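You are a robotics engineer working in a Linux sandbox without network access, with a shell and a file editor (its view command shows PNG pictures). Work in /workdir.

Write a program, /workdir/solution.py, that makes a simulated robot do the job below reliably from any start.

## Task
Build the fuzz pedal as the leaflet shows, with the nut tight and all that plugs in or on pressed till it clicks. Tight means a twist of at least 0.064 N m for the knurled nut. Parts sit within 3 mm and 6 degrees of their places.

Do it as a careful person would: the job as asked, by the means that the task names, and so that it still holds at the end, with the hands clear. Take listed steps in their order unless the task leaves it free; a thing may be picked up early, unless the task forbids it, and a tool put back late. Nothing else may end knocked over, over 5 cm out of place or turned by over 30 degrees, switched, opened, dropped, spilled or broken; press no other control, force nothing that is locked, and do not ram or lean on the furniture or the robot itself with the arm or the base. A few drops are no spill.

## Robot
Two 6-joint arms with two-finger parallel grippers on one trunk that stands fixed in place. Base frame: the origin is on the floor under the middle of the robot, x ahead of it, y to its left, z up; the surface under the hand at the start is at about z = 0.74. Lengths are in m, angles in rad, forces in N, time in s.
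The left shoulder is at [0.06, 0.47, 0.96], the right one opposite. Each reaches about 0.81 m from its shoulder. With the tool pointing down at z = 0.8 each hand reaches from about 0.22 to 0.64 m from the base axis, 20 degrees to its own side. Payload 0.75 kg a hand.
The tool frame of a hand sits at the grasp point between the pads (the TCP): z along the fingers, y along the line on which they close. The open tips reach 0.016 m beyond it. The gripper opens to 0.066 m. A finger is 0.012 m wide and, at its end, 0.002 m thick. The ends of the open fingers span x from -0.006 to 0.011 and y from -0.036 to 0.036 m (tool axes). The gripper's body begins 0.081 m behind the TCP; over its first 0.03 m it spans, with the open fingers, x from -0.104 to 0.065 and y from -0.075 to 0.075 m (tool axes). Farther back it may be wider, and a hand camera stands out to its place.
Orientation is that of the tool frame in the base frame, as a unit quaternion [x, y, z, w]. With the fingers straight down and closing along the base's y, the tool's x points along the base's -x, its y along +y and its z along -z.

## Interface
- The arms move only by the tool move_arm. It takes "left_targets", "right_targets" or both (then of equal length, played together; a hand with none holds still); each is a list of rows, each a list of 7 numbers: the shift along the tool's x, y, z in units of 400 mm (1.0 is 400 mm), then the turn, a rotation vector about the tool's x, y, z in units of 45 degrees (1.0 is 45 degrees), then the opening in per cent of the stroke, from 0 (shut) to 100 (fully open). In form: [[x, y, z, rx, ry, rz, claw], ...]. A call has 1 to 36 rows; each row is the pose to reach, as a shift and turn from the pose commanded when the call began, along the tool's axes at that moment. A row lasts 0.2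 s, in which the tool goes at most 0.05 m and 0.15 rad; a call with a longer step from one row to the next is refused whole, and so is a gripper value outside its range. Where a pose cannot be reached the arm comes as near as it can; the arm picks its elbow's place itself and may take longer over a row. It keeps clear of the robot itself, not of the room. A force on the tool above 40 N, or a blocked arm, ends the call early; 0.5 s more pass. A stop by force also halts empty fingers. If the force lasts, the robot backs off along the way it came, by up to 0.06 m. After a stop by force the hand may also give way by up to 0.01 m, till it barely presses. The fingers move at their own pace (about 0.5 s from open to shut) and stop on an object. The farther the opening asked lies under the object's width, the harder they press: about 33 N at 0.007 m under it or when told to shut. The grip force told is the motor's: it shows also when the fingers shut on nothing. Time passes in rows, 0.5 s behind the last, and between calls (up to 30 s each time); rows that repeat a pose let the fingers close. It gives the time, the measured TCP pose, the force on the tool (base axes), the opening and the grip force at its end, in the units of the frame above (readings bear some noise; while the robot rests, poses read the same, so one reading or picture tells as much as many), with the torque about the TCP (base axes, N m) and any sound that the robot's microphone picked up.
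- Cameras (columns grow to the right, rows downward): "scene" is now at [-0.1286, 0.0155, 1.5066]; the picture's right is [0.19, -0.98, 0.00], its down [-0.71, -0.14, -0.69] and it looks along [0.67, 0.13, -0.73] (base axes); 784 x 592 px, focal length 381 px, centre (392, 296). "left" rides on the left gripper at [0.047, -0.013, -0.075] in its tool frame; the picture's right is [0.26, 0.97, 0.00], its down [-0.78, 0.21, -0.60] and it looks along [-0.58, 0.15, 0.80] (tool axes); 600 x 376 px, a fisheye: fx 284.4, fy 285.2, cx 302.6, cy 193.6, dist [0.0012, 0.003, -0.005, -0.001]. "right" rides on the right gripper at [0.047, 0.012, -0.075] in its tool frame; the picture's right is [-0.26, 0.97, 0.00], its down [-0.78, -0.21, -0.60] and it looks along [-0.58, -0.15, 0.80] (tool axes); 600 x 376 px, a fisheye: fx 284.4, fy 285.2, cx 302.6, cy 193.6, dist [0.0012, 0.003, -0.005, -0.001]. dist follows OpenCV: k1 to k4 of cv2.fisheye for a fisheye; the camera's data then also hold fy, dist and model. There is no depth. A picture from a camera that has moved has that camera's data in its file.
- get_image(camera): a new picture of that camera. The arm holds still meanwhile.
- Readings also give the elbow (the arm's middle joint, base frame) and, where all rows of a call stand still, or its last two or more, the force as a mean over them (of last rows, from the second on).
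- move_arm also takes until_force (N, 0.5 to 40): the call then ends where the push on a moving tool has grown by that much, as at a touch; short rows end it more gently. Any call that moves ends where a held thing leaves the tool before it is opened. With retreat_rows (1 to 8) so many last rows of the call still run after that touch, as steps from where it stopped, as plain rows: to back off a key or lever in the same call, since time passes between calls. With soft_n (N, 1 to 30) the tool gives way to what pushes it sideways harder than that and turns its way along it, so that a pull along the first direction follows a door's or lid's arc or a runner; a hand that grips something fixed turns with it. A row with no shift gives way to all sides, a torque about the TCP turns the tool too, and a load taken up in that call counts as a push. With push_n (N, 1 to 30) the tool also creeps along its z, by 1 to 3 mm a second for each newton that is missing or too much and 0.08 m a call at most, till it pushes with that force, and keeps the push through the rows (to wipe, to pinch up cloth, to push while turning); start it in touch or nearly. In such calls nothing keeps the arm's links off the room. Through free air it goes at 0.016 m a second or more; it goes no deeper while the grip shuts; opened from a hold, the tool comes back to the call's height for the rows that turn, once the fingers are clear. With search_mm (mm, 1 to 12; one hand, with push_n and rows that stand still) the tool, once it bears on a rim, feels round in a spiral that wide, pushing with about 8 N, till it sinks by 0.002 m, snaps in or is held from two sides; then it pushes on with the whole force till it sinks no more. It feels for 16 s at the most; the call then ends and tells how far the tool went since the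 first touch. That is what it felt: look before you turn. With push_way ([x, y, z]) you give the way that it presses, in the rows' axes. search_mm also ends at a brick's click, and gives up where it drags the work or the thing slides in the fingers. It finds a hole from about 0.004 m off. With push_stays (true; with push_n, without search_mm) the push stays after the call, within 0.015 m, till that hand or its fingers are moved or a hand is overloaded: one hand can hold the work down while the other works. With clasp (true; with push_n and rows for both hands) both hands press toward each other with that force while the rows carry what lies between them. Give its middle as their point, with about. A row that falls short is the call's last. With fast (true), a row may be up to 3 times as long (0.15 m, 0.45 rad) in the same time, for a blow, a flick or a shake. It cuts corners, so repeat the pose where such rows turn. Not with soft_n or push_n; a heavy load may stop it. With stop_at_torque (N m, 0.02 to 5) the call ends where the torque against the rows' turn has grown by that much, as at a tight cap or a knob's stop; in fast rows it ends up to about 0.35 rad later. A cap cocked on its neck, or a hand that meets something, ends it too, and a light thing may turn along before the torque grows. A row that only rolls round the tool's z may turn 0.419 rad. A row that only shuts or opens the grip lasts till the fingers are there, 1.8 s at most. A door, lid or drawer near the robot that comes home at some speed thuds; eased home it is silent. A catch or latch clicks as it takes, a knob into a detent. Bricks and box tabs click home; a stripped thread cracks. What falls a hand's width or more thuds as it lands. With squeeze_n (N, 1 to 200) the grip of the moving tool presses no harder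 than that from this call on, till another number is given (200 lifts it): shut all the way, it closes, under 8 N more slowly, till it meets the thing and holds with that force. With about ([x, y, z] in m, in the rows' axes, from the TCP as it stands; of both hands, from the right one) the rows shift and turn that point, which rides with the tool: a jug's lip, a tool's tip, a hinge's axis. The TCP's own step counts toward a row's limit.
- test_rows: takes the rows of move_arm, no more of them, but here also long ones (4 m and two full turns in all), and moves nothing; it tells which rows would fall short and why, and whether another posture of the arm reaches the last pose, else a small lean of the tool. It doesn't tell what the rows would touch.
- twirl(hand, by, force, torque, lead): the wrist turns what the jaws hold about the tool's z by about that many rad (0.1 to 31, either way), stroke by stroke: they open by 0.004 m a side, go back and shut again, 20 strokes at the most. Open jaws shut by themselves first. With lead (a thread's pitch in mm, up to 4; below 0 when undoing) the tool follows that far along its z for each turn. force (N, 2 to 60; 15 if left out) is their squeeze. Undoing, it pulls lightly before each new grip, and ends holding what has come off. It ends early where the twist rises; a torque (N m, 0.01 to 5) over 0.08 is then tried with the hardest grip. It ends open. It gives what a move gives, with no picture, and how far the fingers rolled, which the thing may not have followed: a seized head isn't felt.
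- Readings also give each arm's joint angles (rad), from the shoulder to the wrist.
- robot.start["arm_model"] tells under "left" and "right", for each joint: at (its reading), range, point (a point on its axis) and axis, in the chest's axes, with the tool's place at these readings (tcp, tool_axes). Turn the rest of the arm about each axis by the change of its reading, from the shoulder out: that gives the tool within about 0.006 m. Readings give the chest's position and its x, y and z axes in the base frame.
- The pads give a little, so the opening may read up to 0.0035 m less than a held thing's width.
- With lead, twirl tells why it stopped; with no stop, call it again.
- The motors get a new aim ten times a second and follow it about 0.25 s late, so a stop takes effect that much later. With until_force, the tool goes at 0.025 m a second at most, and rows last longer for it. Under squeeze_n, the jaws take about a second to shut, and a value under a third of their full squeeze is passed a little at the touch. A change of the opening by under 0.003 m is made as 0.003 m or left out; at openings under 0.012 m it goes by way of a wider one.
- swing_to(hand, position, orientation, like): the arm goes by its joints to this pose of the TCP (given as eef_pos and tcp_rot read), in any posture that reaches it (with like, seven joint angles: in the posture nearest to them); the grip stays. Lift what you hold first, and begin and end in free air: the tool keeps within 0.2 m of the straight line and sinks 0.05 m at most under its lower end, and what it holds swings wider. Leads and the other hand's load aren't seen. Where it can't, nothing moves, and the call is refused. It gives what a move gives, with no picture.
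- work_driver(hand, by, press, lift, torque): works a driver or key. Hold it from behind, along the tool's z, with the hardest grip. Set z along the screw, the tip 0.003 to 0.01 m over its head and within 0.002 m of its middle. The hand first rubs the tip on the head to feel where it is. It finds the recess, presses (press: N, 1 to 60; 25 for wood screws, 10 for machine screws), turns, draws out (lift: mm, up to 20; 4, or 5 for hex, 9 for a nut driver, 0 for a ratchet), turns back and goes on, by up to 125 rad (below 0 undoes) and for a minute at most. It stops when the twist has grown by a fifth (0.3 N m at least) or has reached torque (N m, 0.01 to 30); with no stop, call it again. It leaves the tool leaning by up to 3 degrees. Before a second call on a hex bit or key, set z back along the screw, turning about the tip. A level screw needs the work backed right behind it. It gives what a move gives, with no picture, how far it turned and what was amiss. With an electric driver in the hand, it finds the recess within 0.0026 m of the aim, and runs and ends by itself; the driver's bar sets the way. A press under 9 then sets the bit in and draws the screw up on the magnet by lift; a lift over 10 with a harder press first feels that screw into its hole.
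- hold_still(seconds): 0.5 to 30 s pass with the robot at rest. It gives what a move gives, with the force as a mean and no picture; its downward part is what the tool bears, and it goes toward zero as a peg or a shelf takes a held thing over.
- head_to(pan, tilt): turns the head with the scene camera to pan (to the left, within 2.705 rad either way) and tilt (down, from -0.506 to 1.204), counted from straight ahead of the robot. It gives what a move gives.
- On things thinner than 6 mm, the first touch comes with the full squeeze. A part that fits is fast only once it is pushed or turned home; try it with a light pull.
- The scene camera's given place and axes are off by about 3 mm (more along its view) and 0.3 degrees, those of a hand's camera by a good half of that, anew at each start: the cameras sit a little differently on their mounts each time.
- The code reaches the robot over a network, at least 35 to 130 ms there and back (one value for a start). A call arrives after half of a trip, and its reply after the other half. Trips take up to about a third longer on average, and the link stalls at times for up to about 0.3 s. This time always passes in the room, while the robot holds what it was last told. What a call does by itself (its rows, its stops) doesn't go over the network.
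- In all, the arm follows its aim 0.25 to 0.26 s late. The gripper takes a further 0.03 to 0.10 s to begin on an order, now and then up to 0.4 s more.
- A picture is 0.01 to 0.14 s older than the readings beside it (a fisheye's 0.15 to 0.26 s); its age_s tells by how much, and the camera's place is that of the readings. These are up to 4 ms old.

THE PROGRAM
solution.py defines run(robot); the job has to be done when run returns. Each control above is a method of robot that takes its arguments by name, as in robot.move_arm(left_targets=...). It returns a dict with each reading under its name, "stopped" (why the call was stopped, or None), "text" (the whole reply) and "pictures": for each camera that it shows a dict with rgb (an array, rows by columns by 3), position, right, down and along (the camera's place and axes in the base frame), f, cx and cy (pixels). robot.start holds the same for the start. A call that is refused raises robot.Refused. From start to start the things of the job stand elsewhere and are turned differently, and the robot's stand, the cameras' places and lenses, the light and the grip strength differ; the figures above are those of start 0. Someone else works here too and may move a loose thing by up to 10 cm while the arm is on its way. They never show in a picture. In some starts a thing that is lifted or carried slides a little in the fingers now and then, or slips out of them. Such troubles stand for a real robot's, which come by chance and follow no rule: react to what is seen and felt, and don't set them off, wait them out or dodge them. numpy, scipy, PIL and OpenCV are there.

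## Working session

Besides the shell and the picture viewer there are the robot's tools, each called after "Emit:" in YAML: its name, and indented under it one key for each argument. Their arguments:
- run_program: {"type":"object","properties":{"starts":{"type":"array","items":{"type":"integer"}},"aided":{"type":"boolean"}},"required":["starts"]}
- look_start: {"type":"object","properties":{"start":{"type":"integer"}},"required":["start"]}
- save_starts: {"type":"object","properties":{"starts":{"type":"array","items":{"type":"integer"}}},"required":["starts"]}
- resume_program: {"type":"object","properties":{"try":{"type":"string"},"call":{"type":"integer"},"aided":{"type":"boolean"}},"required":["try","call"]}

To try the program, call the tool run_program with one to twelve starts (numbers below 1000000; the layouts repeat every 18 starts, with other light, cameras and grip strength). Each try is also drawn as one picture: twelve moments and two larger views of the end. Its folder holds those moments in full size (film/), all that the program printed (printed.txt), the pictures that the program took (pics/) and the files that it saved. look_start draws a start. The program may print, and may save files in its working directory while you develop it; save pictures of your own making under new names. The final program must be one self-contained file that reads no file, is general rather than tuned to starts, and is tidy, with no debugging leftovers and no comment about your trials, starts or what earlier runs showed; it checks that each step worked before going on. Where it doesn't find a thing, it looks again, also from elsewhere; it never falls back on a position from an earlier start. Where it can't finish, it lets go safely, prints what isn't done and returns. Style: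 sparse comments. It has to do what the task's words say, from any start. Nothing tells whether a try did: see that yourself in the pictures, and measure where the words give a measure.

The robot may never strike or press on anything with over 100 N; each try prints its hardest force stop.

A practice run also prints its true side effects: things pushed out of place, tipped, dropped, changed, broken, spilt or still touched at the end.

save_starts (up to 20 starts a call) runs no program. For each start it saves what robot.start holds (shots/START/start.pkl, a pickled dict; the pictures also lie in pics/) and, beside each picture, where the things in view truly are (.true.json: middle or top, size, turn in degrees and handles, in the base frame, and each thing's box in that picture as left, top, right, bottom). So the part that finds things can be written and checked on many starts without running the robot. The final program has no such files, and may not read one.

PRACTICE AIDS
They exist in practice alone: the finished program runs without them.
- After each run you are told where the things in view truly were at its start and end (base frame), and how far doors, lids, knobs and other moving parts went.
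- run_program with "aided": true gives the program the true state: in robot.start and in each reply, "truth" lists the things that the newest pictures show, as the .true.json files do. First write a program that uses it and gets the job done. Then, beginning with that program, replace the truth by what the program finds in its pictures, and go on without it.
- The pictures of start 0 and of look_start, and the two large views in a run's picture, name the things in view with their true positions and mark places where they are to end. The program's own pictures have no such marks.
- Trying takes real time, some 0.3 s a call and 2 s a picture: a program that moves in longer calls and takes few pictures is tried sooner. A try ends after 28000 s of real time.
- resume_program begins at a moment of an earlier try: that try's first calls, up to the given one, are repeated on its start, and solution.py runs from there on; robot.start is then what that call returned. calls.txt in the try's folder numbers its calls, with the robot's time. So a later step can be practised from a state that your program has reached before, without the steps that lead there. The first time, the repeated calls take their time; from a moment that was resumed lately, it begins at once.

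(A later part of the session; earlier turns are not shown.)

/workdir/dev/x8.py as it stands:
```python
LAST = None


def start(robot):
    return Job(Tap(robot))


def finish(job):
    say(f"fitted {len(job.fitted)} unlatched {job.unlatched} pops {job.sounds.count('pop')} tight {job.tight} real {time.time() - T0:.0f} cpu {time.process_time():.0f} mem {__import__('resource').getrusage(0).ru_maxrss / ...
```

```bash
cd /workdir && cat src/g_find.py
```

```text
# ---------------------------------------------------------------- finding the parts

WORK_AREA = np.array([[0.14, -0.58], [0.78, 0.5]])
FAR = 0.42


def blobs(view, key):
    """Patches of a colour: pixel, place over the table, area in mm2, and whether all of it shows."""
    mask = np.uint8((agreement(view.look, COLOURS.index(key)) > 0) & view.clear)
    mask = cv2.morphologyEx(mask, cv2.MORPH_CLOSE, np.ones((3, 3), np.uint8))
    _, labels, stats, centres = cv2.connectedComponentsWithStats(mask)
    cut = set(np.unique(labels[cv2.dilate(np.uint8(~view.clear), np.ones((3, 3), np.uint8)) > 0]))
    places = view.on_level(centres, TABLE + 8 * MM)
    ranges = np.linalg.norm(places - view.T[:3, 3], axis=1)
    areas = stats[:, cv2.CC_STAT_AREA] * (ranges / MM / view.focal[0]) ** 2
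    wanted = (stats[:, cv2.CC_STAT_AREA] >= 10) & (ranges < FAR) & (places[:, :2] > WORK_AREA[0]).all(1) & (places[:, :2] < WORK_AREA[1]).all(1)
    return [(centres[i], places[i], areas[i], i not in cut) for i in np.nonzero(wanted)[0] if i]


def clusters(points, radius):
    """Index lists of the points that lie together, the fullest first."""
    points, groups = np.array(points).reshape(-1, 3), []
    near = np.linalg.norm(points[:, None] - points, axis=2) < radius
    while near.any():
        groups.append(np.nonzero(near[near.sum(1).argmax()])[0])
        near[groups[-1]] = near[:, groups[-1]] = False
    return groups


def resting(model, R, place):
    """The pose of a model that lies on the table, turned by R, with its main piece over place."""
    return pose([*(place[:2] - (R @ model.centres[0])[:2]), TABLE - (model.points @ R[2]).min()], R)


class Patch:
    """What a view shows on a level grid round a place, to be compared with a model laid there."""

    def __init__(self, view, model, key, place, reach, scene):
        self.eye, self.key = view.T[:3, 3], COLOURS.index(key)
        self.cell = min(model.radius / 14, 2.5 * MM)
        self.margin = int(reach / self.cell)
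        half = int(1.15 * (model.radius + min(model.radius, 0.015)) / self.cell) + self.margin
        steps = np.arange(-half, half + 1) * self.cell
        points = place + np.stack(np.meshgrid(steps, steps, [0]), -1)[:, :, 0]
        uv = np.float32(view.project(points))
        rays = unit(points - self.eye)
        others = [body for body in scene + view.others if np.linalg.norm(body.centre - place) < body.model.radius + 2 * half * self.cell]
        self.seen = np.float32((cv2.remap(np.uint8(view.clear), uv, None, cv2.INTER_NEAREST) > 0) &
                               (cast(others, self.eye, rays.reshape(-1, 3))[1] < 0).reshape(uv.shape[:2]))
        inner = slice(self.margin, len(steps) - self.margin)
        self.rays, look = rays[inner, inner], cv2.remap(view.look, uv, None, cv2.INTER_LINEAR)
        slack = np.ones((3, 3) if model.large else (1, 1), np.uint8)
        self.agree = {c: cv2.dilate(np.float32(agreement(look, c)), slack) * self.seen for c in {*model.colours, self.key, BARE}}

    def compare(self, body):
        """For each shift of the body: its likeness, and the share of it in sight."""
        depth, prism = body.model.cast(apply(inv(body.T), self.eye), self.rays.reshape(-1, 3) @ body.T[:3, :3])
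        colour = np.where(prism < 0, -1, body.model.colours[prism]).reshape(self.rays.shape[:2])
        # Only the top of a white thing is brighter than the table.
        height = np.where(colour == WHITE, depth.reshape(colour.shape) * self.rays[..., 2], -1)
        colour[(colour == WHITE) & (height < height.max() - 0.7 * MM)] = BARE
        shape = np.uint8(colour >= 0)
        ring = np.float32(cv2.dilate(shape, np.ones((7, 7), np.uint8)) - cv2.dilate(shape, np.ones((3, 3), np.uint8)))
        layers = {c: np.float32(colour == c) for c in np.unique(colour[colour >= 0])}
        weights = {c: (layer.sum() + 10) ** -0.5 for c, layer in layers.items()}
        total = sum(weights[c] * layers[c].sum() for c in layers)
        likeness = sum(cv2.matchTemplate(self.agree[c], layers[c] * weights[c], cv2.TM_CCORR) for c in layers) / total
        likeness -= cv2.matchTemplate(np.maximum(self.agree[self.key], 0), ring, cv2.TM_CCORR) / ring.sum()
        return likeness, cv2.matchTemplate(self.seen, np.float32(shape), cv2.TM_CCORR) / shape.sum()


def best_views(views, place, scene, count, favoured):
    def merit(view):
        uv = view.project(place + np.array([[0, 0, 0], [1, 0, 0], [-1, 0, 0], [0, 1, 0], [0, -1, 0]]) * 0.012)
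        uv = uv[view.inside(uv)]
        shown = (view.colours_at(scene, uv)[1] < 0).sum() if len(uv) else 0
        distance = np.linalg.norm(place - view.T[:3, 3])
        return shown ** 2 / distance * (distance < FAR) * (1 if view in favoured else 0.4)

    merits = np.array([merit(view) for view in views])
    return [views[i] for i in np.argsort(-merits)[:count] if merits[i] > 0.3 * merits.max()]


def likeness(views, body, key, scene):
    """How well the colours of the pictures go with a body."""
    place = apply(body.T, body.model.centres[0])
    sums = np.sum([Patch(view, body.model, key, place, 0, scene).compare(body) for view in views], 0).ravel()
    return sums[0] / (sums[1] + 0.1)


def fit_lying(views, body, scene, reaches, rise=0.3, tilt=0.5):
    """Fits a body whose height and tilt are known within so many mm and degrees; gives how well the pictures bear it out."""
    fit = Fit(scene).free(body, [8, 8, rise], [tilt, tilt, 15]).see(views, [body])
    for view in views[1:]:
        fit.free(view, *((0.5, 0.15) if view.arm is views[0].arm else (1.5, 0.3)))
    before = [view.T for view in views]
    fit.solve(reaches)
    for view, T in zip(views, before):
        view.T = T
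    return fit.support()


def fit_pedal(views, pedal, scene):
    """The fit and pose of the pedal in close views. Its parallel edges can trap a fit, so a poor one is begun anew round about."""
    def trial(shift):
        body = pedal.at(pedal.T @ pose([*shift, 0]))
        flat = pose([*body.T[:2, 3], TABLE], rot_z(heading(body.T[:, 0])))
        fit = Fit(scene).see(views, [body]).free(body, [3, 3, 1], [0.5, 0.5, 2], mean=flat).solve((6, 4, 2.5, 1.5))
        return fit.least_support(), fit, body.T

    first = best = trial([0, 0])
    if first[0] < 0.42:
        best = max((trial(shift * MM) for shift in grid([-3, 0, 3], np.arange(-12, 13, 3))), key=SCORE)
    return (best if best[0] > max(first[0] + 0.04, 0.26) else first)[1:]


def orient(views, body, scene, marks=MARKS):
    """Turns a body that stands till its mark, if it has one, lies where the views show it; gives by what margin."""
    mark, scores = marks.get(body.name.split()[-1]), []
    if not mark or max((body.T @ P)[2, 2] for P in mark.poses) < 0.9 and not body.model.large:
        return 0.0
    for P in mark.poses:
        values, world = [[-1e-9]], apply(body.T @ P, mark.points)
        for view in views:
            uv = view.project(world)
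            depth, which = view.colours_at([body.at(body.T @ P)] + scene, uv)[:2]
            slack = np.where(which == 0, mark.depth, 1.5 * MM)
            shown = view.inside(uv) & (depth > np.linalg.norm(world - view.T[:3, 3], axis=1) - slack)
            if shown.any():
                values.append(mark.measure(cv2.remap(view.look, np.float32(uv[None, shown]), None, cv2.INTER_LINEAR)[0]))
        scores.append(np.concatenate(values).mean())
    if len(scores) < 5: print("      orient", body.name, np.array(scores))  #D
    body.T = body.T @ mark.poses[np.argmax(scores)]
    return max(scores) - np.median(scores)


def pointer_angle(view, knob):
    """By how much the pale line on a knob's top is turned from where its pose has it."""
    along, across = np.arange(2, 6.3, 0.25), np.arange(-2, 2.1, 0.2)

    def paleness(angle):
        points = grid(across, along, [16]) @ rot_z(angle).T * MM
        look = cv2.remap(view.look, np.float32(view.project(apply(knob.T, points))[None]), None, cv2.INTER_LINEAR)[0]
        vivid = np.hypot(look[:, 0], look[:, 1]).reshape(len(along), -1)
        return ramp(-vivid / np.percentile(vivid, 75), -0.8, -0.3) + 1e-9

    angle = max(np.arange(-pi, pi, 6 * DEG), key=lambda angle: paleness(angle)[:, np.abs(across) < 0.7].sum())
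    weights = paleness(angle)
    return angle - np.clip(np.polyfit(along, weights @ across / weights.sum(1), 1)[0], -0.2, 0.2)


def recognise(views, judges, name, part, place, reach, scene, lift=0.0):
    """The best pose of a part within reach of a place, as (score, body); its colours are scored in the judges' views."""
    model, guesses = part.model, []
    for R in part.rests:
        middle = apply(resting(model, R, place), model.centres[0]) + lift * UP
        patches = [Patch(view, model, part.key, middle, reach, scene) for view in views]
        cell, margin, odd = patches[0].cell, patches[0].margin, 0.08 * (R is not part.rests[0])
        turns = part.turns if abs(R[2, 2]) > 0.9 else 1
        count = int(2.6 * model.radius / cell / turns) if turns else 1
        for yaw in np.arange(count) * 2 * pi / (count * (turns or 1)):
            body = Body(name, model, raised(resting(model, rot_z(yaw) @ R, place), lift))
            alike, shown = np.sum([patch.compare(body) for patch in patches], 0)
            score = alike / (shown + 0.3 * len(views))
            row, column = np.unravel_index(score.argmax(), score.shape)
            body.shift(np.array([column - margin, row - margin, 0, 0, 0, 0]) * cell)
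            guesses.append((score.max() - odd, odd, body))
    guesses.sort(key=lambda guess: -guess[0])
    pixels = np.clip(1.5 * cell * views[0].focal[0] / np.linalg.norm(place - views[0].T[:3, 3]), 3, 8)
    results = []
    for score, odd, body in guesses:
        if score < max(guesses[0][0] - 0.12, 0) or len(results) == 4:
            break
        if all(np.abs(body.points - other.points).max() > 0.45 * model.radius for _, other in results):
            support = fit_lying(views, body, scene, (pixels, 0.6 * pixels, 1.8))
            results.append(((support + likeness(judges, body, part.key, scene)) / 2 - odd, body))
    return max(results, key=SCORE, default=(0.0, None))


def find_parts(views, parts, scene):
    """Looks for these parts (name: Part) wherever the views show their colours; gives name: (score, body)."""
    found, scene = {}, list(scene)
    for key in ("orange", "board", "brass", "teal", "purple", "green", "red", "blue", "yellow", "gold", "white", "black"):
        names = [name for name, part in parts.items() if part.key == key]
        if not names:
            continue
        area, large = parts[names[0]].area, parts[names[0]].model.large
        seeds = [(view, place) for view in views for uv, place, size, _ in blobs(view, key)
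                 if min(0.2 * area, 300) < size < 2.5 * area and view.colours_at(scene, uv[None])[1][0] < 0]
        results, sure = [], []
        for group in clusters([place for _, place in seeds], 0.06 if large else 0.012)[:4 + 2 * len(names)]:
            place, showing = np.mean([seeds[i][1] for i in group], 0), [seeds[i][0] for i in group]
            chosen = best_views(views, place, scene, 2 if large else 3, showing)
            judges = best_views(views, place, scene, 7, views) if large else chosen
            here = [recognise(chosen, judges, name, parts[name], place, 0.06 if large else 0.01, scene) for name in names if chosen]
            results += [result for result in here if result[1]]
            sure += [body.name for score, body in here if score > 0.6 and score == max(s for s, _ in here)]
            if all(sure.count(name) > (name.startswith("transistor") and len(names) > 1) for name in names):
                break
        for score, body in sorted(results, key=lambda result: -result[0]):
            taken = any(other.distance(body.centre[None])[0] < 4 * MM for other in scene)
            if score > 0.28 and body.name not in found and not taken:
                found[body.name] = score, body
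                scene.append(body)
    return found


class Surplus:
    """For each colour, by how much it goes better with the pixels of a view than the known bodies do."""

    def __init__(self, view, scene):
        look, clear = view.look[::2, ::2], view.clear[::2, ::2]
        depth, _, _, expected = view.colours_at(scene, grid(np.arange(0, view.size[0], 2), np.arange(0, view.size[1], 2)))
        agree = np.array([agreement(look, colour) for colour in range(len(COLOURS))])
        about = [cv2.dilate(np.uint8(expected == colour).reshape(clear.shape), np.ones((3, 3))) for colour in range(len(COLOURS))]
        self.view, self.depth, self.clear = view, np.where(clear, depth.reshape(clear.shape), 0), clear
        self.agree, self.gain = agree, (agree - np.where(about, agree, -1).max(0)) * clear

    def at(self, points):
        """The rows and columns of points, and their ranges (infinite where hidden)."""
        column, row = np.moveaxis(np.clip(self.view.project(points) / 2 + 0.5, 0, self.view.size / 2 - 1).astype(int), -1, 0)
        ranges = np.linalg.norm(points - self.view.T[:3, 3], axis=-1)
        return row, column, np.where((ranges < self.depth[row, column] + 2 * MM) & (points[..., 2] > TABLE - 2 * MM), ranges, np.inf)

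    def tally(self, model, centres, turns):
        """For each pose of a model: the gain over the part of the picture that it covers, and the mean agreement there."""
        ways, points, colours = model.aspects
        k = (np.einsum("pij,pi->pj", turns, self.view.T[:3, 3] - centres) @ ways.T).argmax(1)
        row, column, ranges = self.at((points[k] - model.centre) @ turns.transpose(0, 2, 1) + centres[:, None])
        size, where = (colours[k] >= 0) / ranges ** 2, (colours[k], row, column)
        return (self.gain[where] * size).sum(1), (self.agree[where] * size).sum(1) / (size.sum(1) + 100)


def find_stray(views, name, part, place, scene, hints):
    """The best pose of a part near a place, at any height and tilt, as (score, body); hints are tried as well."""
    model, key, rng = part.model, COLOURS.index(part.key), np.random.default_rng(0)
    clues, steps = [Surplus(view, scene) for view in views], np.arange(-0.07, 0.071, 0.004)
    space = grid(place[0] + steps, place[1] + steps, TABLE + np.arange(0.004, 0.066, 0.004))
    votes = 0
    for clue in clues:
        row, column, _ = clue.at(space)
        votes += np.sqrt(cv2.GaussianBlur(np.float32(ramp(clue.gain[key], 0.3, 1)), (0, 0), 250 * model.radius))[row, column]
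    odds = (votes + 1e-3) ** 8
    centres = space[rng.choice(len(space), 2500, p=odds / odds.sum())]
    turns = Rotation.random(len(centres), rng).as_matrix()
    turns[:1200] = [rot_z(rng.uniform(0, 2 * pi)) @ part.rests[k % len(part.rests)] for k in range(1200)]

    def merit(centres, turns):
        return sum(clue.tally(model, centres, turns)[0] for clue in clues)

    merits = merit(centres, turns)
    for count, spread in zip((500, 250, 120, 60, 60, 40, 40, 40, 40, 40), np.geomspace(0.25, 0.04, 10)):
        best = np.argsort(-merits)[:count]
        centres, turns, merits = centres[best], turns[best], merits[best]
        for _ in range(max(2, 400 // count)):
            tried = (centres + rng.normal(0, 0.6 * spread * model.radius, (count, 3)),
                     Rotation.from_rotvec(rng.normal(0, spread, (count, 3))).as_matrix() @ turns)
            gains = merit(*tried)
            better = gains > merits
            centres[better], turns[better], merits[better] = tried[0][better], tried[1][better], gains[better]
    results, guesses = [], []
    for i in np.argsort(-merits):
        body = Body(name, model, pose(centres[i] - turns[i] @ model.centre, turns[i]))
        if len(guesses) < 6 and merits[i] > max(0.7 * merits.max(), 0) and not any(same_pose(body, other) for other in guesses):
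            guesses.append(body)
    for body in guesses + [Body(name, model, hint.T) for hint in hints if hint and np.linalg.norm(hint.centre - place) < 0.08]:
        support = fit_lying(views, body, scene, (6, 4, 2.5, 1.5), 4, 10)
        body.perched = any(other.gap_to(body.points).min() < 2 * MM for other in scene)
        if not body.perched:
            axis = np.abs(body.T[2, :3]).argmax()
            flat = uprighting(body.T[:3, axis] * body.T[2, axis]) @ body.T[:3, :3]
            body.T = resting(model, flat, apply(body.T, model.centres[0]))
            support = fit_lying(views, body, scene, (4, 2.5, 1.5))
        alike = np.mean([clue.tally(model, body.centre[None], body.T[None, :3, :3])[1] for clue in clues])
        alike += 0.3 * body.perched  # What it lies on shades and tints it.
        results.append((support - 0.07 - np.clip(support - alike, 0, 0.1 if model.large else 1) / 2, body))
        print("      stray", round(support, 2), round(alike, 2), body.centre * 1e3, body.T[2, :3])  #D
    return max(results, key=SCORE, default=(0.0, None))


def rolled(body, degrees):
    """The pose of a body after a turn about the x axis through the middle of its main piece."""
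    return body.T @ pose(body.model.centres[0], rot_x(degrees * DEG)) @ pose(-body.model.centres[0])


def same_pose(a, b):
    return a.distance(b.points).max() < min(0.15 * a.model.radius, 3 * MM) and angle_between(a.T[:3, 2], b.T[:3, 2]) < 0.3


def find_lost(views, name, part, place, scene, hints, dropped):
    """The best pose of a part as (score, body): on the table wherever the last views show it, or anyhow near a place."""
    ways = [(part, scene)]
    if name in STANDS and not dropped:
        ways.append((ON_STAND[name], [other for other in scene if other.name != f"{name} stand"]))
    score, body = max((find_parts(views[-6:], {name: kind}, others).get(name, (0, None)) for kind, others in ways), key=SCORE)
    near = best_views(views, place, [], 3, views)
    if score < (0.62 if dropped else 0.48) and len(near) > 1:
        if part.model.large:
            hints = hints + [recognise(near[:2], near, name, part, place, 0.06, [], lift)[1] for lift in (0.008, 0.018, 0.028)]
        rival, stray = find_stray(near, name, part, place, scene, [body, *hints])
        if rival > score:
            score, body = rival, body if body and same_pose(body, stray) else stray
    if body:
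        body.T = max((rolled(body, turn) for turn in ALIKE.get(name.split()[-1], [0])), key=lambda T: T[2, 2])
        orient(near, body, scene, UNDERSIDES)
    return score, body


class Spot(Outline):
    """A point seen at a pixel, in the guise of an outline."""

    def __init__(self, view, body, uv):
        self.view, self.body, self.points, self.uv, self.normal = view, body, np.zeros((2, 3)), np.array([uv, uv]), np.eye(2)
        self.miss, self.trust, self.quality = np.zeros(2), np.full(2, 0.3), np.ones(2)


class Calibration(Fit):
    """A fit in which each view is tied to its arm, whose joints read wrong by unknown offsets."""

    def __init__(self, views, scene=()):
        super().__init__(scene)
        self.views, self.arms = views, list(dict.fromkeys(view.arm for view in views))
        self.nodes = views + self.arms

    def normal_equations(self, scale):
        H, g = super().normal_equations(scale)
        root = 1 / np.repeat([0.6 * MM, 0.003], 3)
        for view in self.views:
            k = np.r_[self.columns(view), self.columns(view.arm)]
            J = np.c_[np.eye(6), -view.arm.jacobian(view.read + view.arm.offsets, view.arm.mount)] * root[:, None]
            H[np.ix_(k, k)] += J.T @ J
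            g[k] -= J.T @ (root * offset(view.T, view.arm.camera(view.read)))
        for arm in self.arms:
            k = self.columns(arm)
            H[k, k] += np.eye(6) / 0.03 ** 2
            g[k] -= arm.offsets / 0.03 ** 2
        return H, g


def calibrate_roughly(views):
    """Finds the joint offsets that make the views agree on where the coloured patches are."""
    keys = {"red": 340, "yellow": 340, "blue": 340, "purple": 380, "green": 380, "gold": 150, "teal": 900}
    seen = {key: [(view, uv) for view in views for uv, _, area, whole in blobs(view, key) if whole and 0.5 < area / size < 1.6]
            for key, size in keys.items()}
    for radius, scale in ((0.045, 12), (0.025, 6), (0.012, 3), (0.008, 2)):
        fit = Calibration(views)
        for sightings in seen.values():
            places = [view.on_level(uv, TABLE + 8 * MM) for view, uv in sightings]
            for group in clusters(places, radius):
                if len(group) > 1:
                    mark = Body("mark", None, pose(np.mean([places[i] for i in group], 0)))
                    fit.free(mark, [50, 50, 1.5], 1)
                    fit.outlines += [Spot(sightings[i][0], mark, sightings[i][1]) for i in group]
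        for factor in (2, 1.4, 1, 1):
            fit.step(factor * scale)


def calibrate_finely(views, bodies):
    fit = Calibration(views, bodies)
    for body in bodies:
        fit.free(body, [50, 50, 0.3], [0.3, 0.3, 10])
        fit.see([view for view in views if np.linalg.norm(body.centre - view.T[:3, 3]) < 0.34], [body])
    return fit.solve((3, 2, 1.5))


def find_kit(views):
    """Finds the parts, calibrates the arms on the plainest, then looks anew for the rest."""
    calibrate_roughly(views)
    kit = KIT | ON_STAND
    plain = {name: part for name, part in kit.items() if part.key not in ("white", "black", "gold")}
    found = {name: result for name, result in find_parts(views, plain, []).items() if result[0] > 0.5}
    calibrate_finely(views, [body for _, body in found.values()])
    rest = {name: part for name, part in kit.items() if name not in found}
    found |= find_parts(views, rest, [body for _, body in found.values()])
    calibrate_finely(views, [body for score, body in found.values() if score > 0.4])
    return found


def balance_colours(views):
    """Sets each camera's gains so that the table comes out mid grey."""
    table = grid(np.linspace(0.3, 0.6, 15), np.linspace(-0.2, 0.2, 15), [TABLE])
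    pixels = []
    for view in views:
        uv = view.project(table)
        u, v = uv[view.inside(uv)].astype(int).T
        pixels.append(view.raw[v, u][view.clear[v, u]] + 1.0)
    pixels = np.vstack(pixels)
    level = pixels.mean(1, keepdims=True)
    return PALETTE["table"][0] / (np.median(level) * np.median(pixels / level, 0))


def fit_mount(views):
    """The camera's pose on the hand, from where it sees the fingers in all these views."""
    eye, pair = copy.copy(views[0]), fingers(views[0].gap)
    eye.T, eye.riders = eye.arm.mount, []
    eye.raw = np.sort([view.raw for view in views], axis=0)[len(views) // 2:-2].mean(0)
    fit = Fit().free(eye, 2.5, 0.2)
    steps = np.arange(-8, 8.1, 0.8) * MM
    shifts = grid(steps, steps, steps)
    contrast = 0
    for finger in pair:
        outline = Outline(eye, finger, pair, spacing=6)
        uv = eye.project(apply(finger.T, outline.points) - shifts[:, None])
        contrast += (eye.sample(uv + 3 * outline.normal) - eye.sample(uv - 3 * outline.normal)).mean((1, 2))
    eye.shift(np.r_[shifts[contrast.argmax()], 0, 0, 0])
    for reach in (4, 3, 2, 1.5):
        fit.outlines = [Outline(eye, finger, pair, spacing=1.5) for finger in pair]
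        for outline in fit.outlines:
            outline.inner[:] = BLACK
            outline.trust *= np.where(outline.points[:, 2] > -0.015, 1, 0.1)
            outline.match(reach)
        for scale in (1.0, 0.7):
            fit.step(scale * reach)
    return eye.T
```

```bash
cd /workdir && sed -n 1,140p src/h_plan.py; sed -n 120,136p src/c_parts.py
```

```text
# ---------------------------------------------------------------- planning

CORE = np.array([[0.3, -0.2], [0.3, 0.2], [0.58, 0.2], [0.58, -0.2]])
LET_GO, SKEWS = 4 * MM, (0, 15 * DEG, 32 * DEG)


def floor(points):
    """The height of the table, or of the robot's own deck."""
    return np.where(points[..., 0] < 0.19, 0.85, TABLE)


class Bench:
    """What stands on the table, and the room that it leaves."""

    def __init__(self):
        self.bodies, self.missing, self.reserved = {}, {}, []
        self.fence, self.far, self.daring = ConvexHull(CORE), 0.6, 0.0

    def adopt(self, body, views):
        """Notes a part that these views show, and its stand if it lies on one."""
        name, scene = body.name, [other for other in self.others() if not other.name.startswith(body.name)]
        orient(best_views(views, body.centre, scene, 5, views), body, scene)
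        if name in STANDS and len(body.model.prisms) > len(KIT[name].model.prisms):
            self.bodies[f"{name} stand"], body.model = Body(f"{name} stand", STANDS[name], body.T), KIT[name].model
        self.bodies[name] = body
        self.missing.pop(name, None)

    def lose(self, body):
        """A body is to be looked for; till it is found, it is still avoided where it was."""
        self.missing[body.name] = body.centre

    def doubt(self, place):
        """Any of the parts round a place may have been moved onto it."""
        for body in self.others():
            if body.name in KIT and body.gap_to(place[None])[0] < 0.1:
                self.lose(body)

    def bare(self, view):
        """What a view shows, in squares of 3 mm, where the table should be bare."""
        steps = np.arange(-0.2, 0.2, 3 * MM)
        points = grid(view.T[0, 3] + steps, view.T[1, 3] + steps, [TABLE + 8 * MM])
        near = np.linalg.norm(points - view.T[:3, 3], axis=1) < min(2.2 * (view.T[2, 3] - TABLE), 0.22)
        uv = view.project(points[near & (self.free_space(points, None) > 0.01)])
        u, v = uv[view.inside(uv) & (view.colours_at(self.others(), uv)[1] < 0)].astype(int).T
        return view.look[v, u][view.clear[v, u]]

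    @contextmanager
    def supposing(self, bodies):
        real, self.bodies = self.bodies, bodies
        try:
            yield
        finally:
            self.bodies = real

    def mark_out(self):
        """The parts show how far the free table top reaches."""
        points = np.vstack([body.points[:, :2] for body in self.bodies.values()] + [self.fence.points])
        self.fence, self.far = ConvexHull(points), max(self.far, points[:, 0].max() + 8 * MM)

    def outside(self, points):
        return beyond(self.fence.equations, points)

    def ground(self, points):
        """The height to stay above: table, strange things at the sides, leaflets at the back."""
        sides = np.clip(2 * (self.outside(points) - 0.03 - self.daring), 0, 0.09) * (np.abs(points[..., 1]) > 0.2)
        return floor(points) + np.maximum(sides, 2.8 * (points[..., 0] - self.far - self.daring))

    def others(self, name=None):
        return [body for body in self.bodies.values() if body.name != name]

    def room(self, points, name, limit):
        """Each point's distance from all bodies but one, if under limit."""
        room = np.full(len(points), limit)
        for body in self.others(name):
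            local = apply(inv(body.T), points)
            near = np.nonzero(((local > body.model.low - limit) & (local < body.model.high + limit)).all(1))[0]
            if len(near):
                room[near] = np.minimum(room[near], body.model.distance(local[near]))
        return room

    def free_space(self, points, name):
        """How far places on the table are from the nearest body but one, or from its known extent."""
        return np.min([0.01 - self.outside(points)] + [body.gap_to(points) for body in self.others(name) + self.reserved], 0)

    def gap_round(self, body):
        return self.free_space(apply(body.T, body.model.lattice), body.name).min()

    def clearance(self, T, gap, name, ground=True):
        """The room round a hand, in units of the least that will do."""
        local = hull(gap)
        points = apply(T, local)
        room = self.room(points, name, 0.012)
        if ground:
            room = np.minimum(room, points[:, 2] - self.ground(points))
        return (room / (0.4 * MM + 0.035 * (FINGERTIP[2] - local[:, 2]))).min()

    def lift_needed(self, points, name, cruise=0.0):
        needed = (np.maximum(self.ground(points), TABLE + cruise) - points[:, 2]).max()
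        for body in self.others(name):
            near = body.gap_to(points) < 0.018
            if near.any():
                needed = max(needed, body.points[:, 2].max() - points[near, 2].min())
        return max(needed + 0.015, 0.0)

    def travel(self, arm, T):
        """Up, across over everything on the way, and straight down to T; a load is carried low."""
        points, name = hull(max(arm.opening, arm.gap))[::3], arm.load and arm.load.name
        cruise = 0.05 if self.missing or not arm.load else 0.0
        if arm.load:
            points = np.vstack([points, arm.load.points, apply(arm.load.T, arm.load.model.lattice)])

        def lifted(T):
            return raised(T, self.lift_needed(apply(T, points), name, cruise))

        start, end = lifted(arm.tool), lifted(T)
        if not arm.aim_known:
            arm.line(start, learn=0)
            arm.anchor()
        poses = arm.route(start, end)
        lifts = ndimage.maximum_filter1d([self.lift_needed(apply(P, points), name, cruise) for P in poses], 5)
        poses = [raised(P, lift) for P, lift in zip(poses, ndimage.uniform_filter1d(lifts, 3))]
        legs = [arm.straight(arm.tool, poses[0]), arm.joints(poses), arm.straight(poses[-1], T)]
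        legs = [np.clip(leg, JOINT_LOW + arm.offsets - 0.08, JOINT_HIGH + arm.offsets + 0.04) for leg in legs]
        arm.follow([q for leg, stride in zip(legs, (0.025, 0.035, 0.025)) for q in arm.paced(leg, stride)])

            [disc(0, 0, 0, 15.2, 18.6, colour, top=16.9), disc(0, 0, 15.2, 16, 16.9, colour, top=15.4)],
            colour, 340, [Hold((0, 0, 9), None, 18.2, [7, 5, 3])], socket(f"{colour} pot", 37), 13,
            rests=(UPRIGHT, rot_y(93 * DEG)), bears=20)
    return kit


KIT = make_kit()
ORDER = ["battery", "board", "transistor 1", "transistor 2", "black jack", "white jack", "blue pot", "yellow pot", "red pot",
         "switch", "cover", "washer", "nut", "cap", "blue knob", "yellow knob", "red knob"]
STANDS = {"washer": Model([box(0, 0, -13, -10, 36, 36, "wood", trust=0.5), box(0, 0, -10, 0, 8, 28, "wood", creases=True)]),
          "board": Model([box(0, 0, -13, -10, 48, 113, "wood", trust=0.3)] +
                         [box(0, s * 38, -10, 0, 30, 8, "wood", trust=0.3, creases=True) for s in (-1, 1)])}
ON_STAND = {name: Part(KIT[name].model.prisms + stand.prisms, KIT[name].key, KIT[name].area, [], turns=KIT[name].turns or 2)
            for name, stand in STANDS.items()}


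class Mark:
```

```bash
cd /workdir && sed -n 1,330p src/i_moves.py
```

```text
class Move:
    """A way for an arm to take a body to a goal; grasp is the tool's pose in the body's frame."""

    def __init__(self, arm, body, grasp, hold, spare, goal):
        self.arm, self.body, self.grasp, self.spare, self.goal = arm, body, grasp, spare, goal
        self.width, self.play, self.fits = hold.width, hold.play, False
        self.held, self.regarded, self.alarms, self.returns = inv(grasp), False, 0, 0


def pad_middle(turn, depth):
    """The middle of the level line across the pads that lies depth over their lowest corner, in the tool's frame."""
    corners = FINGERS[1].prisms[0].points[[0, 1, 5, 4]] * [1, 0, 1]
    heights = corners @ turn[2] - (corners @ turn[2]).min() - depth
    return np.mean([a + (b - a) * h / (h - k) for a, b, h, k in
                    zip(corners, np.roll(corners, 1, 0), heights, np.roll(heights, 1)) if h * k < 0], 0)


def grasps(body, holds, steepest, skew=0.0):
    """Tool poses that pinch a body with a nearly level closing line, each with its hold and merit; skew takes it by the corners."""
    R, found = body.T[:3, :3], []
    for hold in holds:
        if hold.axis is not None:
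            closings = [s * rot_z(turn) @ R[:, hold.axis] for s in (-1, 1) for turn in {skew, -skew}]
            hold = copy.copy(hold)
            hold.width *= cos(skew) + sin(skew)
        elif abs(R[2, 2]) > 0.9:
            closings = [rot_z(a * DEG)[:, 0] for a in range(0, 360, 15)]
        else:
            closings = [s * unit(np.cross(UP, R[:, 2])) for s in (-1, 1)]
        for y, tilt, depth in itertools.product(closings, np.arange(-49, 50, 7) * DEG, hold.depths):
            if abs(y[2]) < 0.6 and abs(tilt) <= steepest and hold.width < STROKE - 5 * MM:
                z = unit(np.cross(y, UP) * sin(tilt) + np.cross(y, np.cross(y, UP)) * cos(tilt))
                turn = np.array([np.cross(y, z), y, z]).T
                if hold.axis is None and abs(R[2, 2]) > 0.9:
                    middle = pad_middle(turn, depth)
                else:
                    middle = FINGERTIP - UP * (depth - 5 * MM * abs(sin(tilt))) / cos(tilt)
                merit = hold.merit + 80 * (depth - hold.depths[0]) - 6 * max(abs(y[2]) - 0.3, 0)
                found.append((pose(apply(body.T, hold.centre) - turn @ middle, turn), hold, merit))
    return found


def ease(arm, tools, margin=0.0):
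    """How well an arm manages these tool poses; minus infinity where it does not."""
    higher = tools + pose([0, 0, 0.05]) - np.eye(4)
    leeway = np.minimum(arm.leeway(tools), arm.leeway(higher))
    wrists = (tools[:, :3, :3] @ WRIST_HULL.T + tools[:, :3, 3:]).transpose(0, 2, 1)
    clear = (wrists[..., 2] > floor(wrists) + 3 * MM).all(1)
    return np.where((leeway > margin) & clear, np.minimum(leeway / 0.3, 1) - 2 * (1 + tools[:, 2, 2]), -np.inf)


class Planner:
    """Chooses arms, grasps and places to set things down."""

    def __init__(self, bench, arms):
        self.bench, self.arms, self.builder, self.parts = bench, arms, None, dict(KIT)

    def taking(self, body, tool, hold):
        """The spare opening with which the hand can go down round a body, and its merit."""
        shut = self.bench.clearance(tool, hold.width, body.name)
        if shut < 1 or body.distance(apply(tool, hull(hold.width + 1.2 * MM)[:2 * len(FINGER_HULL)])).min() < 0:
            return 0, -np.inf
        for spare, merit in ((12 * MM, 0), (8 * MM, -0.3), (5 * MM, -0.8)):
            spare = min(spare, STROKE - hold.width)
            clearance = min(shut, self.bench.clearance(tool, hold.width + spare, body.name))
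            if clearance >= 1:
                return spare, merit + min(clearance, 3) / 4
        return 0, -np.inf

    def transfer(self, body, goal_sets, steepest=pi, facing=None, skew=0.0, sink=0.0):
        """The best move of a body to each set of goal poses in turn, where there is one.

        facing is a point on whose side the camera should be at the goal; sink is the room needed under the fingers there.
        """
        options = grasps(body, self.parts[body.name].holds, steepest, skew)
        if not options:
            return
        tools, taking = np.array([tool for tool, _, _ in options]), cache(lambda i: self.taking(body, *options[i][:2]))
        starts = np.array([ease(arm, tools) + [merit for _, _, merit in options] for arm in self.arms])
        if not any(taking(i)[0] for i in np.argsort(-starts.max(0)) if starts[:, i].max() > -np.inf):
            return
        for goals in goal_sets:
            pairs = []
            for arm, start in zip(self.arms, starts):
                usable = np.nonzero(start > -np.inf)[0]
                for goal in goals if len(usable) else ():
                    ends = goal @ inv(body.T) @ tools[usable]
                    merits = start[usable] + ease(arm, ends, 0.02 if facing is None else 0.07)
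                    if facing is not None:
                        merits += 0.4 * np.clip(ends[:, :2, 0] @ (facing - goal[:3, 3])[:2] / 0.02, -1, 1)
                    pairs += [(merits[k], arm, usable[k], goal, ends[k]) for k in np.nonzero(merits > -np.inf)[0]]
            best, tried = (-np.inf, None), 0
            for merit, arm, i, goal, end in sorted(pairs, key=lambda pair: -pair[0]):
                if merit + 1.5 < best[0] or tried > (40 if best[1] else 250):
                    break
                hold, (spare, bonus) = options[i][1], taking(i)
                if not spare:
                    starts[:, i] = -np.inf
                    continue
                tried += 1
                clearance = self.bench.clearance(raised(end, -sink), hold.width + LET_GO, body.name)
                merit += bonus + min(clearance, 3) / 4
                if clearance >= 1 and merit > best[0]:
                    best = merit, Move(arm, body, inv(body.T) @ tools[i], hold, spare, goal)
            if best[1]:
                yield best[1]

    def fitting(self, body):
        """The move that takes a body straight to its place on the pedal, if there is one."""
        part, pedal = self.parts[body.name], self.bench.bodies["base"]
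        if body.T[2, 2] < 0.8 or body.name not in STANDS and (body.T[2, 2] < 0.95 or body.perched):
            return None
        place = raised(pedal.T @ part.place, part.drop)
        count = part.turns or 12
        goals = [place @ pose(R=rot_z(2 * pi * k / count)) for k in range(count)]
        steepest, sink = (50 * DEG, 0) if body.name in STANDS else (15 * DEG, 2 * MM)
        for move in self.transfer(body, [goals], steepest, pedal.centre, sink=sink):
            move.fits = True
            return move

    def spots(self, body):
        """Free places on the table, first those that the builder reaches easily."""
        places = grid(np.arange(0.22, 0.6, 0.015), np.arange(-0.36, 0.36, 0.015), [TABLE])
        gaps = self.bench.free_space(places, body.name) - min(body.model.radius, 0.035 if body.model.large else 0.02)
        reach = np.linalg.norm((places - self.builder.shoulder)[:, :2], axis=1)
        merits = np.minimum(gaps, 0.03) / 0.015 - np.clip((np.abs(reach - 0.45) - 0.08) / 0.04, 0, 2)
        merits -= np.linalg.norm(places - body.centre, axis=1) / 0.15
        chosen = []
        for i in np.argsort(-merits):
            if gaps[i] > 0.004 and all(np.linalg.norm(places[i] - p) > 0.025 for p in chosen):
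                chosen.append(places[i])
        return chosen

    def setting_down(self, body, attitudes=None, good=lambda moved: True, skew=0.0):
        """Moves that set a body down on a free spot, in its present attitude or one of these, so that it is good."""
        sets = ([body.at(resting(body.model, rot_z(yaw) @ R, spot))
                 for yaw in np.arange(12) * pi / 6 for R in attitudes or [body.T[:3, :3]]] for spot in self.spots(body))
        yield from self.transfer(body, ([moved.T for moved in each if self.bench.gap_round(moved) > 0.008 and good(moved)]
                                        for each in sets), skew=skew)

    def staging(self, body):
        """A move that sets a body down where, and how, it is easier to take on."""
        def handier(arms, skew=0.0):
            for steepest in [30 * DEG] if upright else tipped - np.array([48, 41, 34]) * DEG:
                if self.can_take(body, arms, steepest):
                    break
                yield from self.setting_down(body, good=lambda moved: self.can_take(moved, arms, steepest), skew=skew)

        tipped = angle_between(body.T[:3, 2], UP)
        upright, hinge = tipped < 0.3, unit(np.cross(body.T[:3, 2], UP))
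        shorts = [0] if upright else [0, 40] if body.model.large else [0, 8, 16]
        raising = [rot(hinge * (tipped - short * DEG)) @ body.T[:3, :3] for short in shorts]
        if tipped > 2.3:
            raising = [turn(s * pi / 2) for turn in (rot_x, rot_y) for s in (1, -1)]
        ready = (move for move in itertools.islice(self.setting_down(body, raising), 30) if self.fitting(settled(body.at(move.goal))))
        return next(itertools.chain(ready, handier([self.builder]), () if upright else self.setting_down(body, raising),
                                    *(handier(self.arms, skew) for skew in SKEWS)), None)

    def aside(self, body):
        """A move that just takes a body out of the way."""
        return self.boldly(lambda: next((move for skew in SKEWS for move in self.setting_down(body, skew=skew)), None))

    def boldly(self, plan):
        """The plan that goes least far into the unknown round the parts."""
        for self.bench.daring in (0, 0.012, 0.025, 0.04, 0.06):
            move = plan()
            if move:
                return move

    def unstacking(self, name):
        """A move that takes a part other than this one off what it is perched on."""
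        return next(filter(None, (self.aside(body) for body in self.bench.others(name) if body.perched and body.name != "base")), None)

    def clearing(self, body):
        """A move that takes a close neighbour of a body away."""
        gaps = {other: other.gap_to(body.points).min() for other in self.bench.others(body.name)
                if other.name in KIT and other.name not in ("base", *STANDS)}
        return next(filter(None, (self.aside(other) for other in sorted(gaps, key=gaps.get) if gaps[other] < 0.03)), None)

    def passing(self, body, goals):
        """How closely a body passes the others when it is carried to each of these poses."""
        shifts = goals[:, None, :3, 3] - body.T[:3, 3]
        turns = wrap(heading(goals[:, :3, 0].T) - heading(body.T[:, 0]))
        corners = grid(*np.linspace(body.model.low, body.model.high, 3).T[:2], [0]) @ body.T[:3, :3].T
        swept = [body.T[:3, 3] + shifts * share + corners @ Rotation.from_euler("z", -turns[:, None] * share).as_matrix()
                 for share in (0.2, 0.4, 0.6, 0.8)]
        return np.min([other.gap_to(np.hstack(swept)).min(1) for other in self.bench.others(body.name)], 0)

    def workplace(self):
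        """Chooses the builder; gives whether the base will then be in a place that serves, and the next move, if any."""
        bodies, pedal, move = self.bench.bodies, self.bench.bodies["base"], self.unstacking("base")
        if move:
            return False, move
        thin = [bodies[name] for name in STANDS if name in bodies]
        loose = [body for body in bodies.values() if body.name in KIT and not body.model.large and body not in thin]
        fixed = {name: body for name, body in bodies.items() if body not in loose}
        poses = np.array([pedal.T] + [pose([x, y, TABLE], rot_z(yaw * DEG)) for x in np.arange(0.25, 0.52, 0.015)
                                      for y in np.arange(-0.24, 0.24, 0.015) for yaw in range(0, 360, 15)])

        def placed(points):
            return (poses[:, :3, :3] @ points.T + poses[:, :3, 3:]).transpose(0, 2, 1)

        outlines = placed(pedal.model.lattice[pedal.model.lattice[:, 2] == 0])
        with self.bench.supposing(fixed):
            gaps = self.bench.free_space(outlines, "base").min(1)
        in_way = np.zeros((len(loose), len(poses)), bool)
        for k, body in enumerate(loose):
            gap = body.gap_to(outlines).min(1)
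            in_way[k], gaps = gap < 0.008, np.where(gap < 0.008, gaps, np.minimum(gaps, gap))
        work = placed(np.array([part.place[:3, 3] for part in KIT.values()]))
        reaches = np.array([np.linalg.norm((work - arm.shoulder)[..., :2], axis=2).max(1) for arm in self.arms])
        merits = np.minimum(gaps, 0.03) / 0.015 - np.maximum(reaches - 0.54, 0) / 0.03 - np.maximum(reaches[::-1] - 0.6, 0) / 0.04
        merits -= 1.5 * in_way.sum(0) + np.maximum(0.285 - work[..., 0].min(1), 0) / 0.005
        merits -= np.clip(1 - self.passing(pedal, poses) / 0.02, 0, 1.2)
        merits[:, 0] += -np.inf if pedal.perched else 1.5
        merits[(reaches > 0.585) | (gaps < 0.006)] = -np.inf
        tried = []
        for k, i in zip(*np.unravel_index(np.argsort(-merits, axis=None), merits.shape)):
            if merits[k, i] == -np.inf or len(tried) > 60:
                break
            if any(k == j and np.abs(work[m] - work[i]).max() < 0.025 for j, m in tried):
                continue
            tried.append((k, i))
            self.builder, there = self.arms[k], {"base": pedal.at(poses[i])}
            cleared = fixed | {body.name: body for body, out in zip(loose, in_way[:, i]) if not out}
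            with self.bench.supposing(cleared | there):
                if not all(self.boldly(lambda: self.fitting(body)) for body in thin):
                    continue
            with self.bench.supposing(cleared):
                move = self.boldly(lambda: next(self.transfer(pedal, [[poses[i]]]), None)) if i else None
            if in_way[:, i].any() and (move or not i):
                self.bench.reserved = [there["base"]]
                move, self.bench.reserved = self.aside(loose[in_way[:, i].argmax()]), []
            if move or not (i or in_way[:, i].any()):
                return not in_way[:, i].any(), move
        return False, None

    def way_out(self, body):
        """Where shut fingertips set in to bring a body into the open, and their shift: behind it if there is room, else on top."""
        def openness(way):
            shifted = apply(body.T, body.model.lattice) + way
            reach = min(np.linalg.norm((body.centre + way - arm.shoulder)[:2]) for arm in self.arms)
            return self.bench.free_space(shifted, body.name).min() - 0.5 * max(reach - 0.5, 0.28 - body.centre[0] - way[0], 0)

        ways = sorted((rot_z(a * DEG)[:, 0] * 0.035 for a in range(0, 360, 10)),
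                      key=lambda way: -sum(openness(way * share) / share for share in (0.1, 0.25, 0.5, 1)))
        for way in ways[:15]:
            spot = body.centre + unit(way) * (((body.points - body.centre) @ unit(way)).min() - 8 * MM)
            spot[2] = body.points[:, 2].min() + 3 * MM
            with suppress(Trouble):
                return self.fingertip(spot, way, body.name, 0.7), way, False
        return self.fingertip(body.top_over(apply(body.T, body.model.centres[0]))), ways[0], True

    def viewpoint(self, place, earlier, active, height):
        """An arm and a tool pose that show a place from another side than the earlier views did."""
        best = -np.inf, None, None
        seen = [unit(view.T[:3, 3] - place) for view in earlier]
        for arm in self.arms:
            outward = unit((place - arm.shoulder) * [1, 1, 0])
            turns = [rot(np.cross(outward, UP) * lean * DEG) @ rot_z(yaw * DEG) @ DOWN
                     for lean in (-15, 0, 20, 40) for yaw in range(0, 360, 30)]
            tools = np.array([pose(place - R @ [0.015, 0, height], R) for R in turns])
            for merit, T in zip(ease(arm, tools), tools):
                side = unit(apply(T, arm.mount[:3, 3]) - place)
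                merit += 2 * min([angle_between(side, other) for other in seen] + [0.6]) + 0.7 * (arm is active)
                if merit > best[0]:
                    T = raised(T, self.bench.lift_needed(apply(T, hull(STROKE)), None))
                    merit -= 20 * (T[2, 3] - place[2] - height)
                    best = max(best, (merit if arm.leeway(T) > 0 else -np.inf, arm, T), key=SCORE)
        return best[1:]

    def fingertip(self, spot, way=np.zeros(3), name=None, least=-np.inf):
        """The arm and the tool pose with most room for shut fingertips on a spot, and for their way from there through a body."""
        def room(T):
            return min(self.bench.clearance(raised(T, 1.5 * MM) + pose(way * share) - np.eye(4), 0, name if share else None)
                       for share in (0, 0.5, 1))

        tools = np.array([pose(spot - R @ FINGERTIP, R) for R in (rot_z(a * DEG) @ DOWN for a in range(0, 360, 15))])
        rooms = np.minimum([room(T) for T in tools], 3)
        merits = np.array([ease(arm, tools) + np.where(rooms > least, rooms, -np.inf) + (arm is self.builder) for arm in self.arms])
        k, i = np.unravel_index(merits.argmax(), merits.shape)
        if merits[k, i] == -np.inf:
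            raise Trouble("no fingertip gets there")
        return self.arms[k], tools[i]

    def assemble(self, names):
        """Makes these parts pieces of the pedal."""
        pedal = self.parts["base"] = copy.copy(KIT["base"])
        prisms = list(pedal.model.prisms)
        for name in names:
            prisms += [prism.moved(KIT[name].place) for prism in KIT[name].model.prisms]
            if KIT[name].model.large:
                pedal.key, pedal.area = KIT[name].key, KIT[name].area
        pedal.model = self.bench.bodies["base"].model = Model(prisms)

    def can_take(self, body, arms, steepest):
        """Whether one of these arms can take a body easily, with its hand within an angle of the body's axis."""
        options = [o for o in grasps(body, self.parts[body.name].holds, pi) if angle_between(-o[0][:3, 2], body.T[:3, 2]) < steepest]
        eases = np.max([ease(arm, np.array([tool for tool, _, _ in options])) for arm in arms], 0) if options else []
        return any(e > -0.3 and self.taking(body, tool, hold)[1] > 0.3 for e, (tool, hold, _) in zip(eases, options))


def settled(body):
    """A body that was let go nearly upright, once it has fallen onto its foot."""
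    if body.T[2, 2] < 0.9:
        return body
    return body.at(resting(body.model, uprighting(body.T[:3, 2]) @ body.T[:3, :3], apply(body.T, body.model.centres[0])))
```

```bash
cd /workdir && cat dev/w1.py; cat runs/087_start259/printed.txt; cat dev/build.sh dev/rs.sh dev/mk_stale.sh; ls runs/087_start259/pics | tail -50
```

```text
import glob, sys, re, json, os
draw = None
exec("".join(open(f).read() for f in sorted(glob.glob('/workdir/src/*.py'))) + open('/workdir/dev/harness.py').read())
d = 'runs/087_start259/pics/'
def view_of(f):
    p = json.load(open(f.replace('.png', '.json'))); p['rgb'] = np.ascontiguousarray(cv2.imread(f)[:, :, ::-1]); return View(p)
if __name__ == '__main__':
  for n, w, s in (('708', (304, 120), (357, 102)), ('718', (300, 68), (240, 88)), ('720', (288, 70), (327, 117)), ('734', (289, 69), (344, 33))):
    v = view_of(d + n + '_right.png')
    print(n, 'washer on table', v.on_level(np.array(w), TABLE + 0.0016) * 1e3, 'if on stand', v.on_level(np.array(w), TABLE + 0.0146) * 1e3, 'stand', v.on_level(np.array(s), TABLE + 0.013) * 1e3)
  tiles = []
  for f in sorted(glob.glob(d + '*.png'), key=lambda p: int(os.path.basename(p).split('_')[0])):
    if 'scene' in f: continue
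    v = view_of(f); P = np.array([0.602, -0.27, 0.754]); uv = v.project(P)
    if v.inside(uv, 12) and np.linalg.norm(P - v.T[:3, 3]) < 0.45 and int(os.path.basename(f).split('_')[0]) <= 718:
        im = cv2.copyMakeBorder(v.raw[:, :, ::-1], 60, 60, 60, 60, 0)[int(uv[1]):int(uv[1]) + 120, int(uv[0]):int(uv[0]) + 120]
        im = cv2.resize(im, None, fx=1.6, fy=1.6); cv2.putText(im, os.path.basename(f)[:-4], (2, 14), 0, 0.5, (0, 255, 255)); cv2.circle(im, (96, 96), 2, (255, 0, 255), -1)
        tiles.append(im)
  tiles += [tiles[0] * 0] * (-len(tiles) % 8)
  cv2.imwrite('pics/m.png', np.vstack([np.hstack(tiles[i:i + 8]) for i in range(0, len(tiles), 8)]))
Trouble with placing the base: the base is not where it was
Trouble with fitting the washer: the washer is not in the fingers
Not done: the washer cannot be found. Still to do: fit the washer, fit the nut, fit the cap, fit the blue knob, fit the yellow knob, fit the red knob, tighten the nut.
#!/bin/bash
cd /workdir; cat src/*.py | sed 's/^    job = Job(robot)$/    job = start(robot)/' > solution.py; cat dev/harness.py "${1:-dev/x8.py}" >> solution.py; python3 -m py_compile solution.py && wc -l solution.py
#!/bin/bash
# rs.sh RUNDIRPREFIX CALL [LASTPART]
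cd /workdir; R=$(ls -d runs/$1*); (cat dev/x8.py; cat <<EOT
LAST='$3'
def start(robot):
    job=resume(robot,'/workdir/$R/ck$2.pkl'); job.planner.parts.update({k:v for k,v in KIT.items() if k!='base'})
    for b in job.bench.others('base'):
        if b.name in KIT: b.model=KIT[b.name].model
    return job
EOT
) > dev/x9.py; dev/build.sh dev/x9.py
#!/bin/bash
# mk_stale.sh NOTICE(0/1)
cd /workdir; (cat dev/x8.py; cat <<EOT
LAST='transistor 2'
def start(robot):
    job=resume(robot,'/workdir/runs/083_start230/ck333.pkl'); job.planner.parts.update({k:v for k,v in KIT.items() if k!='base'})
    for b in job.bench.others('base'):
        if b.name in KIT: b.model=KIT[b.name].model
    cover=job.bench.bodies['cover']; true=cover.centre*[1,1,0]+TABLE*UP+[0,0.04,0]
    print('cover', cover.centre, {b.name: b.centre[:2] for b in job.bench.others()})
    cover.T=nudge(cover.T,np.r_[0.06,-0.075,0,0,0,0])
    plain=Planner.spots
    Planner.spots=lambda self,body: ([true] if not self.bench.bodies['cover'].vouched else [])+plain(self,body)
    if not $1: Job.notice=lambda self,view: None
    return job
EOT
) > dev/x9.py; dev/build.sh dev/x9.py
805_right.json
805_right.png
807_right.json
807_right.png
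810_left.json
810_left.png
813_left.json
813_left.png
815_left.json
815_left.png
817_left.json
817_left.png
819_left.json
819_left.png
821_left.json
821_left.png
823_left.json
823_left.png
826_left.json
826_left.png
828_left.json
828_left.png
830_left.json
830_left.png
832_left.json
832_left.png
834_left.json
834_left.png
836_left.json
836_left.png
838_left.json
838_left.png
841_right.json
841_right.png
843_right.json
843_right.png
846_right.json
846_right.png
849_right.json
849_right.png
852_right.json
852_right.png
855_right.json
855_right.png
857_right.json
857_right.png
859_right.json
859_right.png
861_right.json
861_right.png
```

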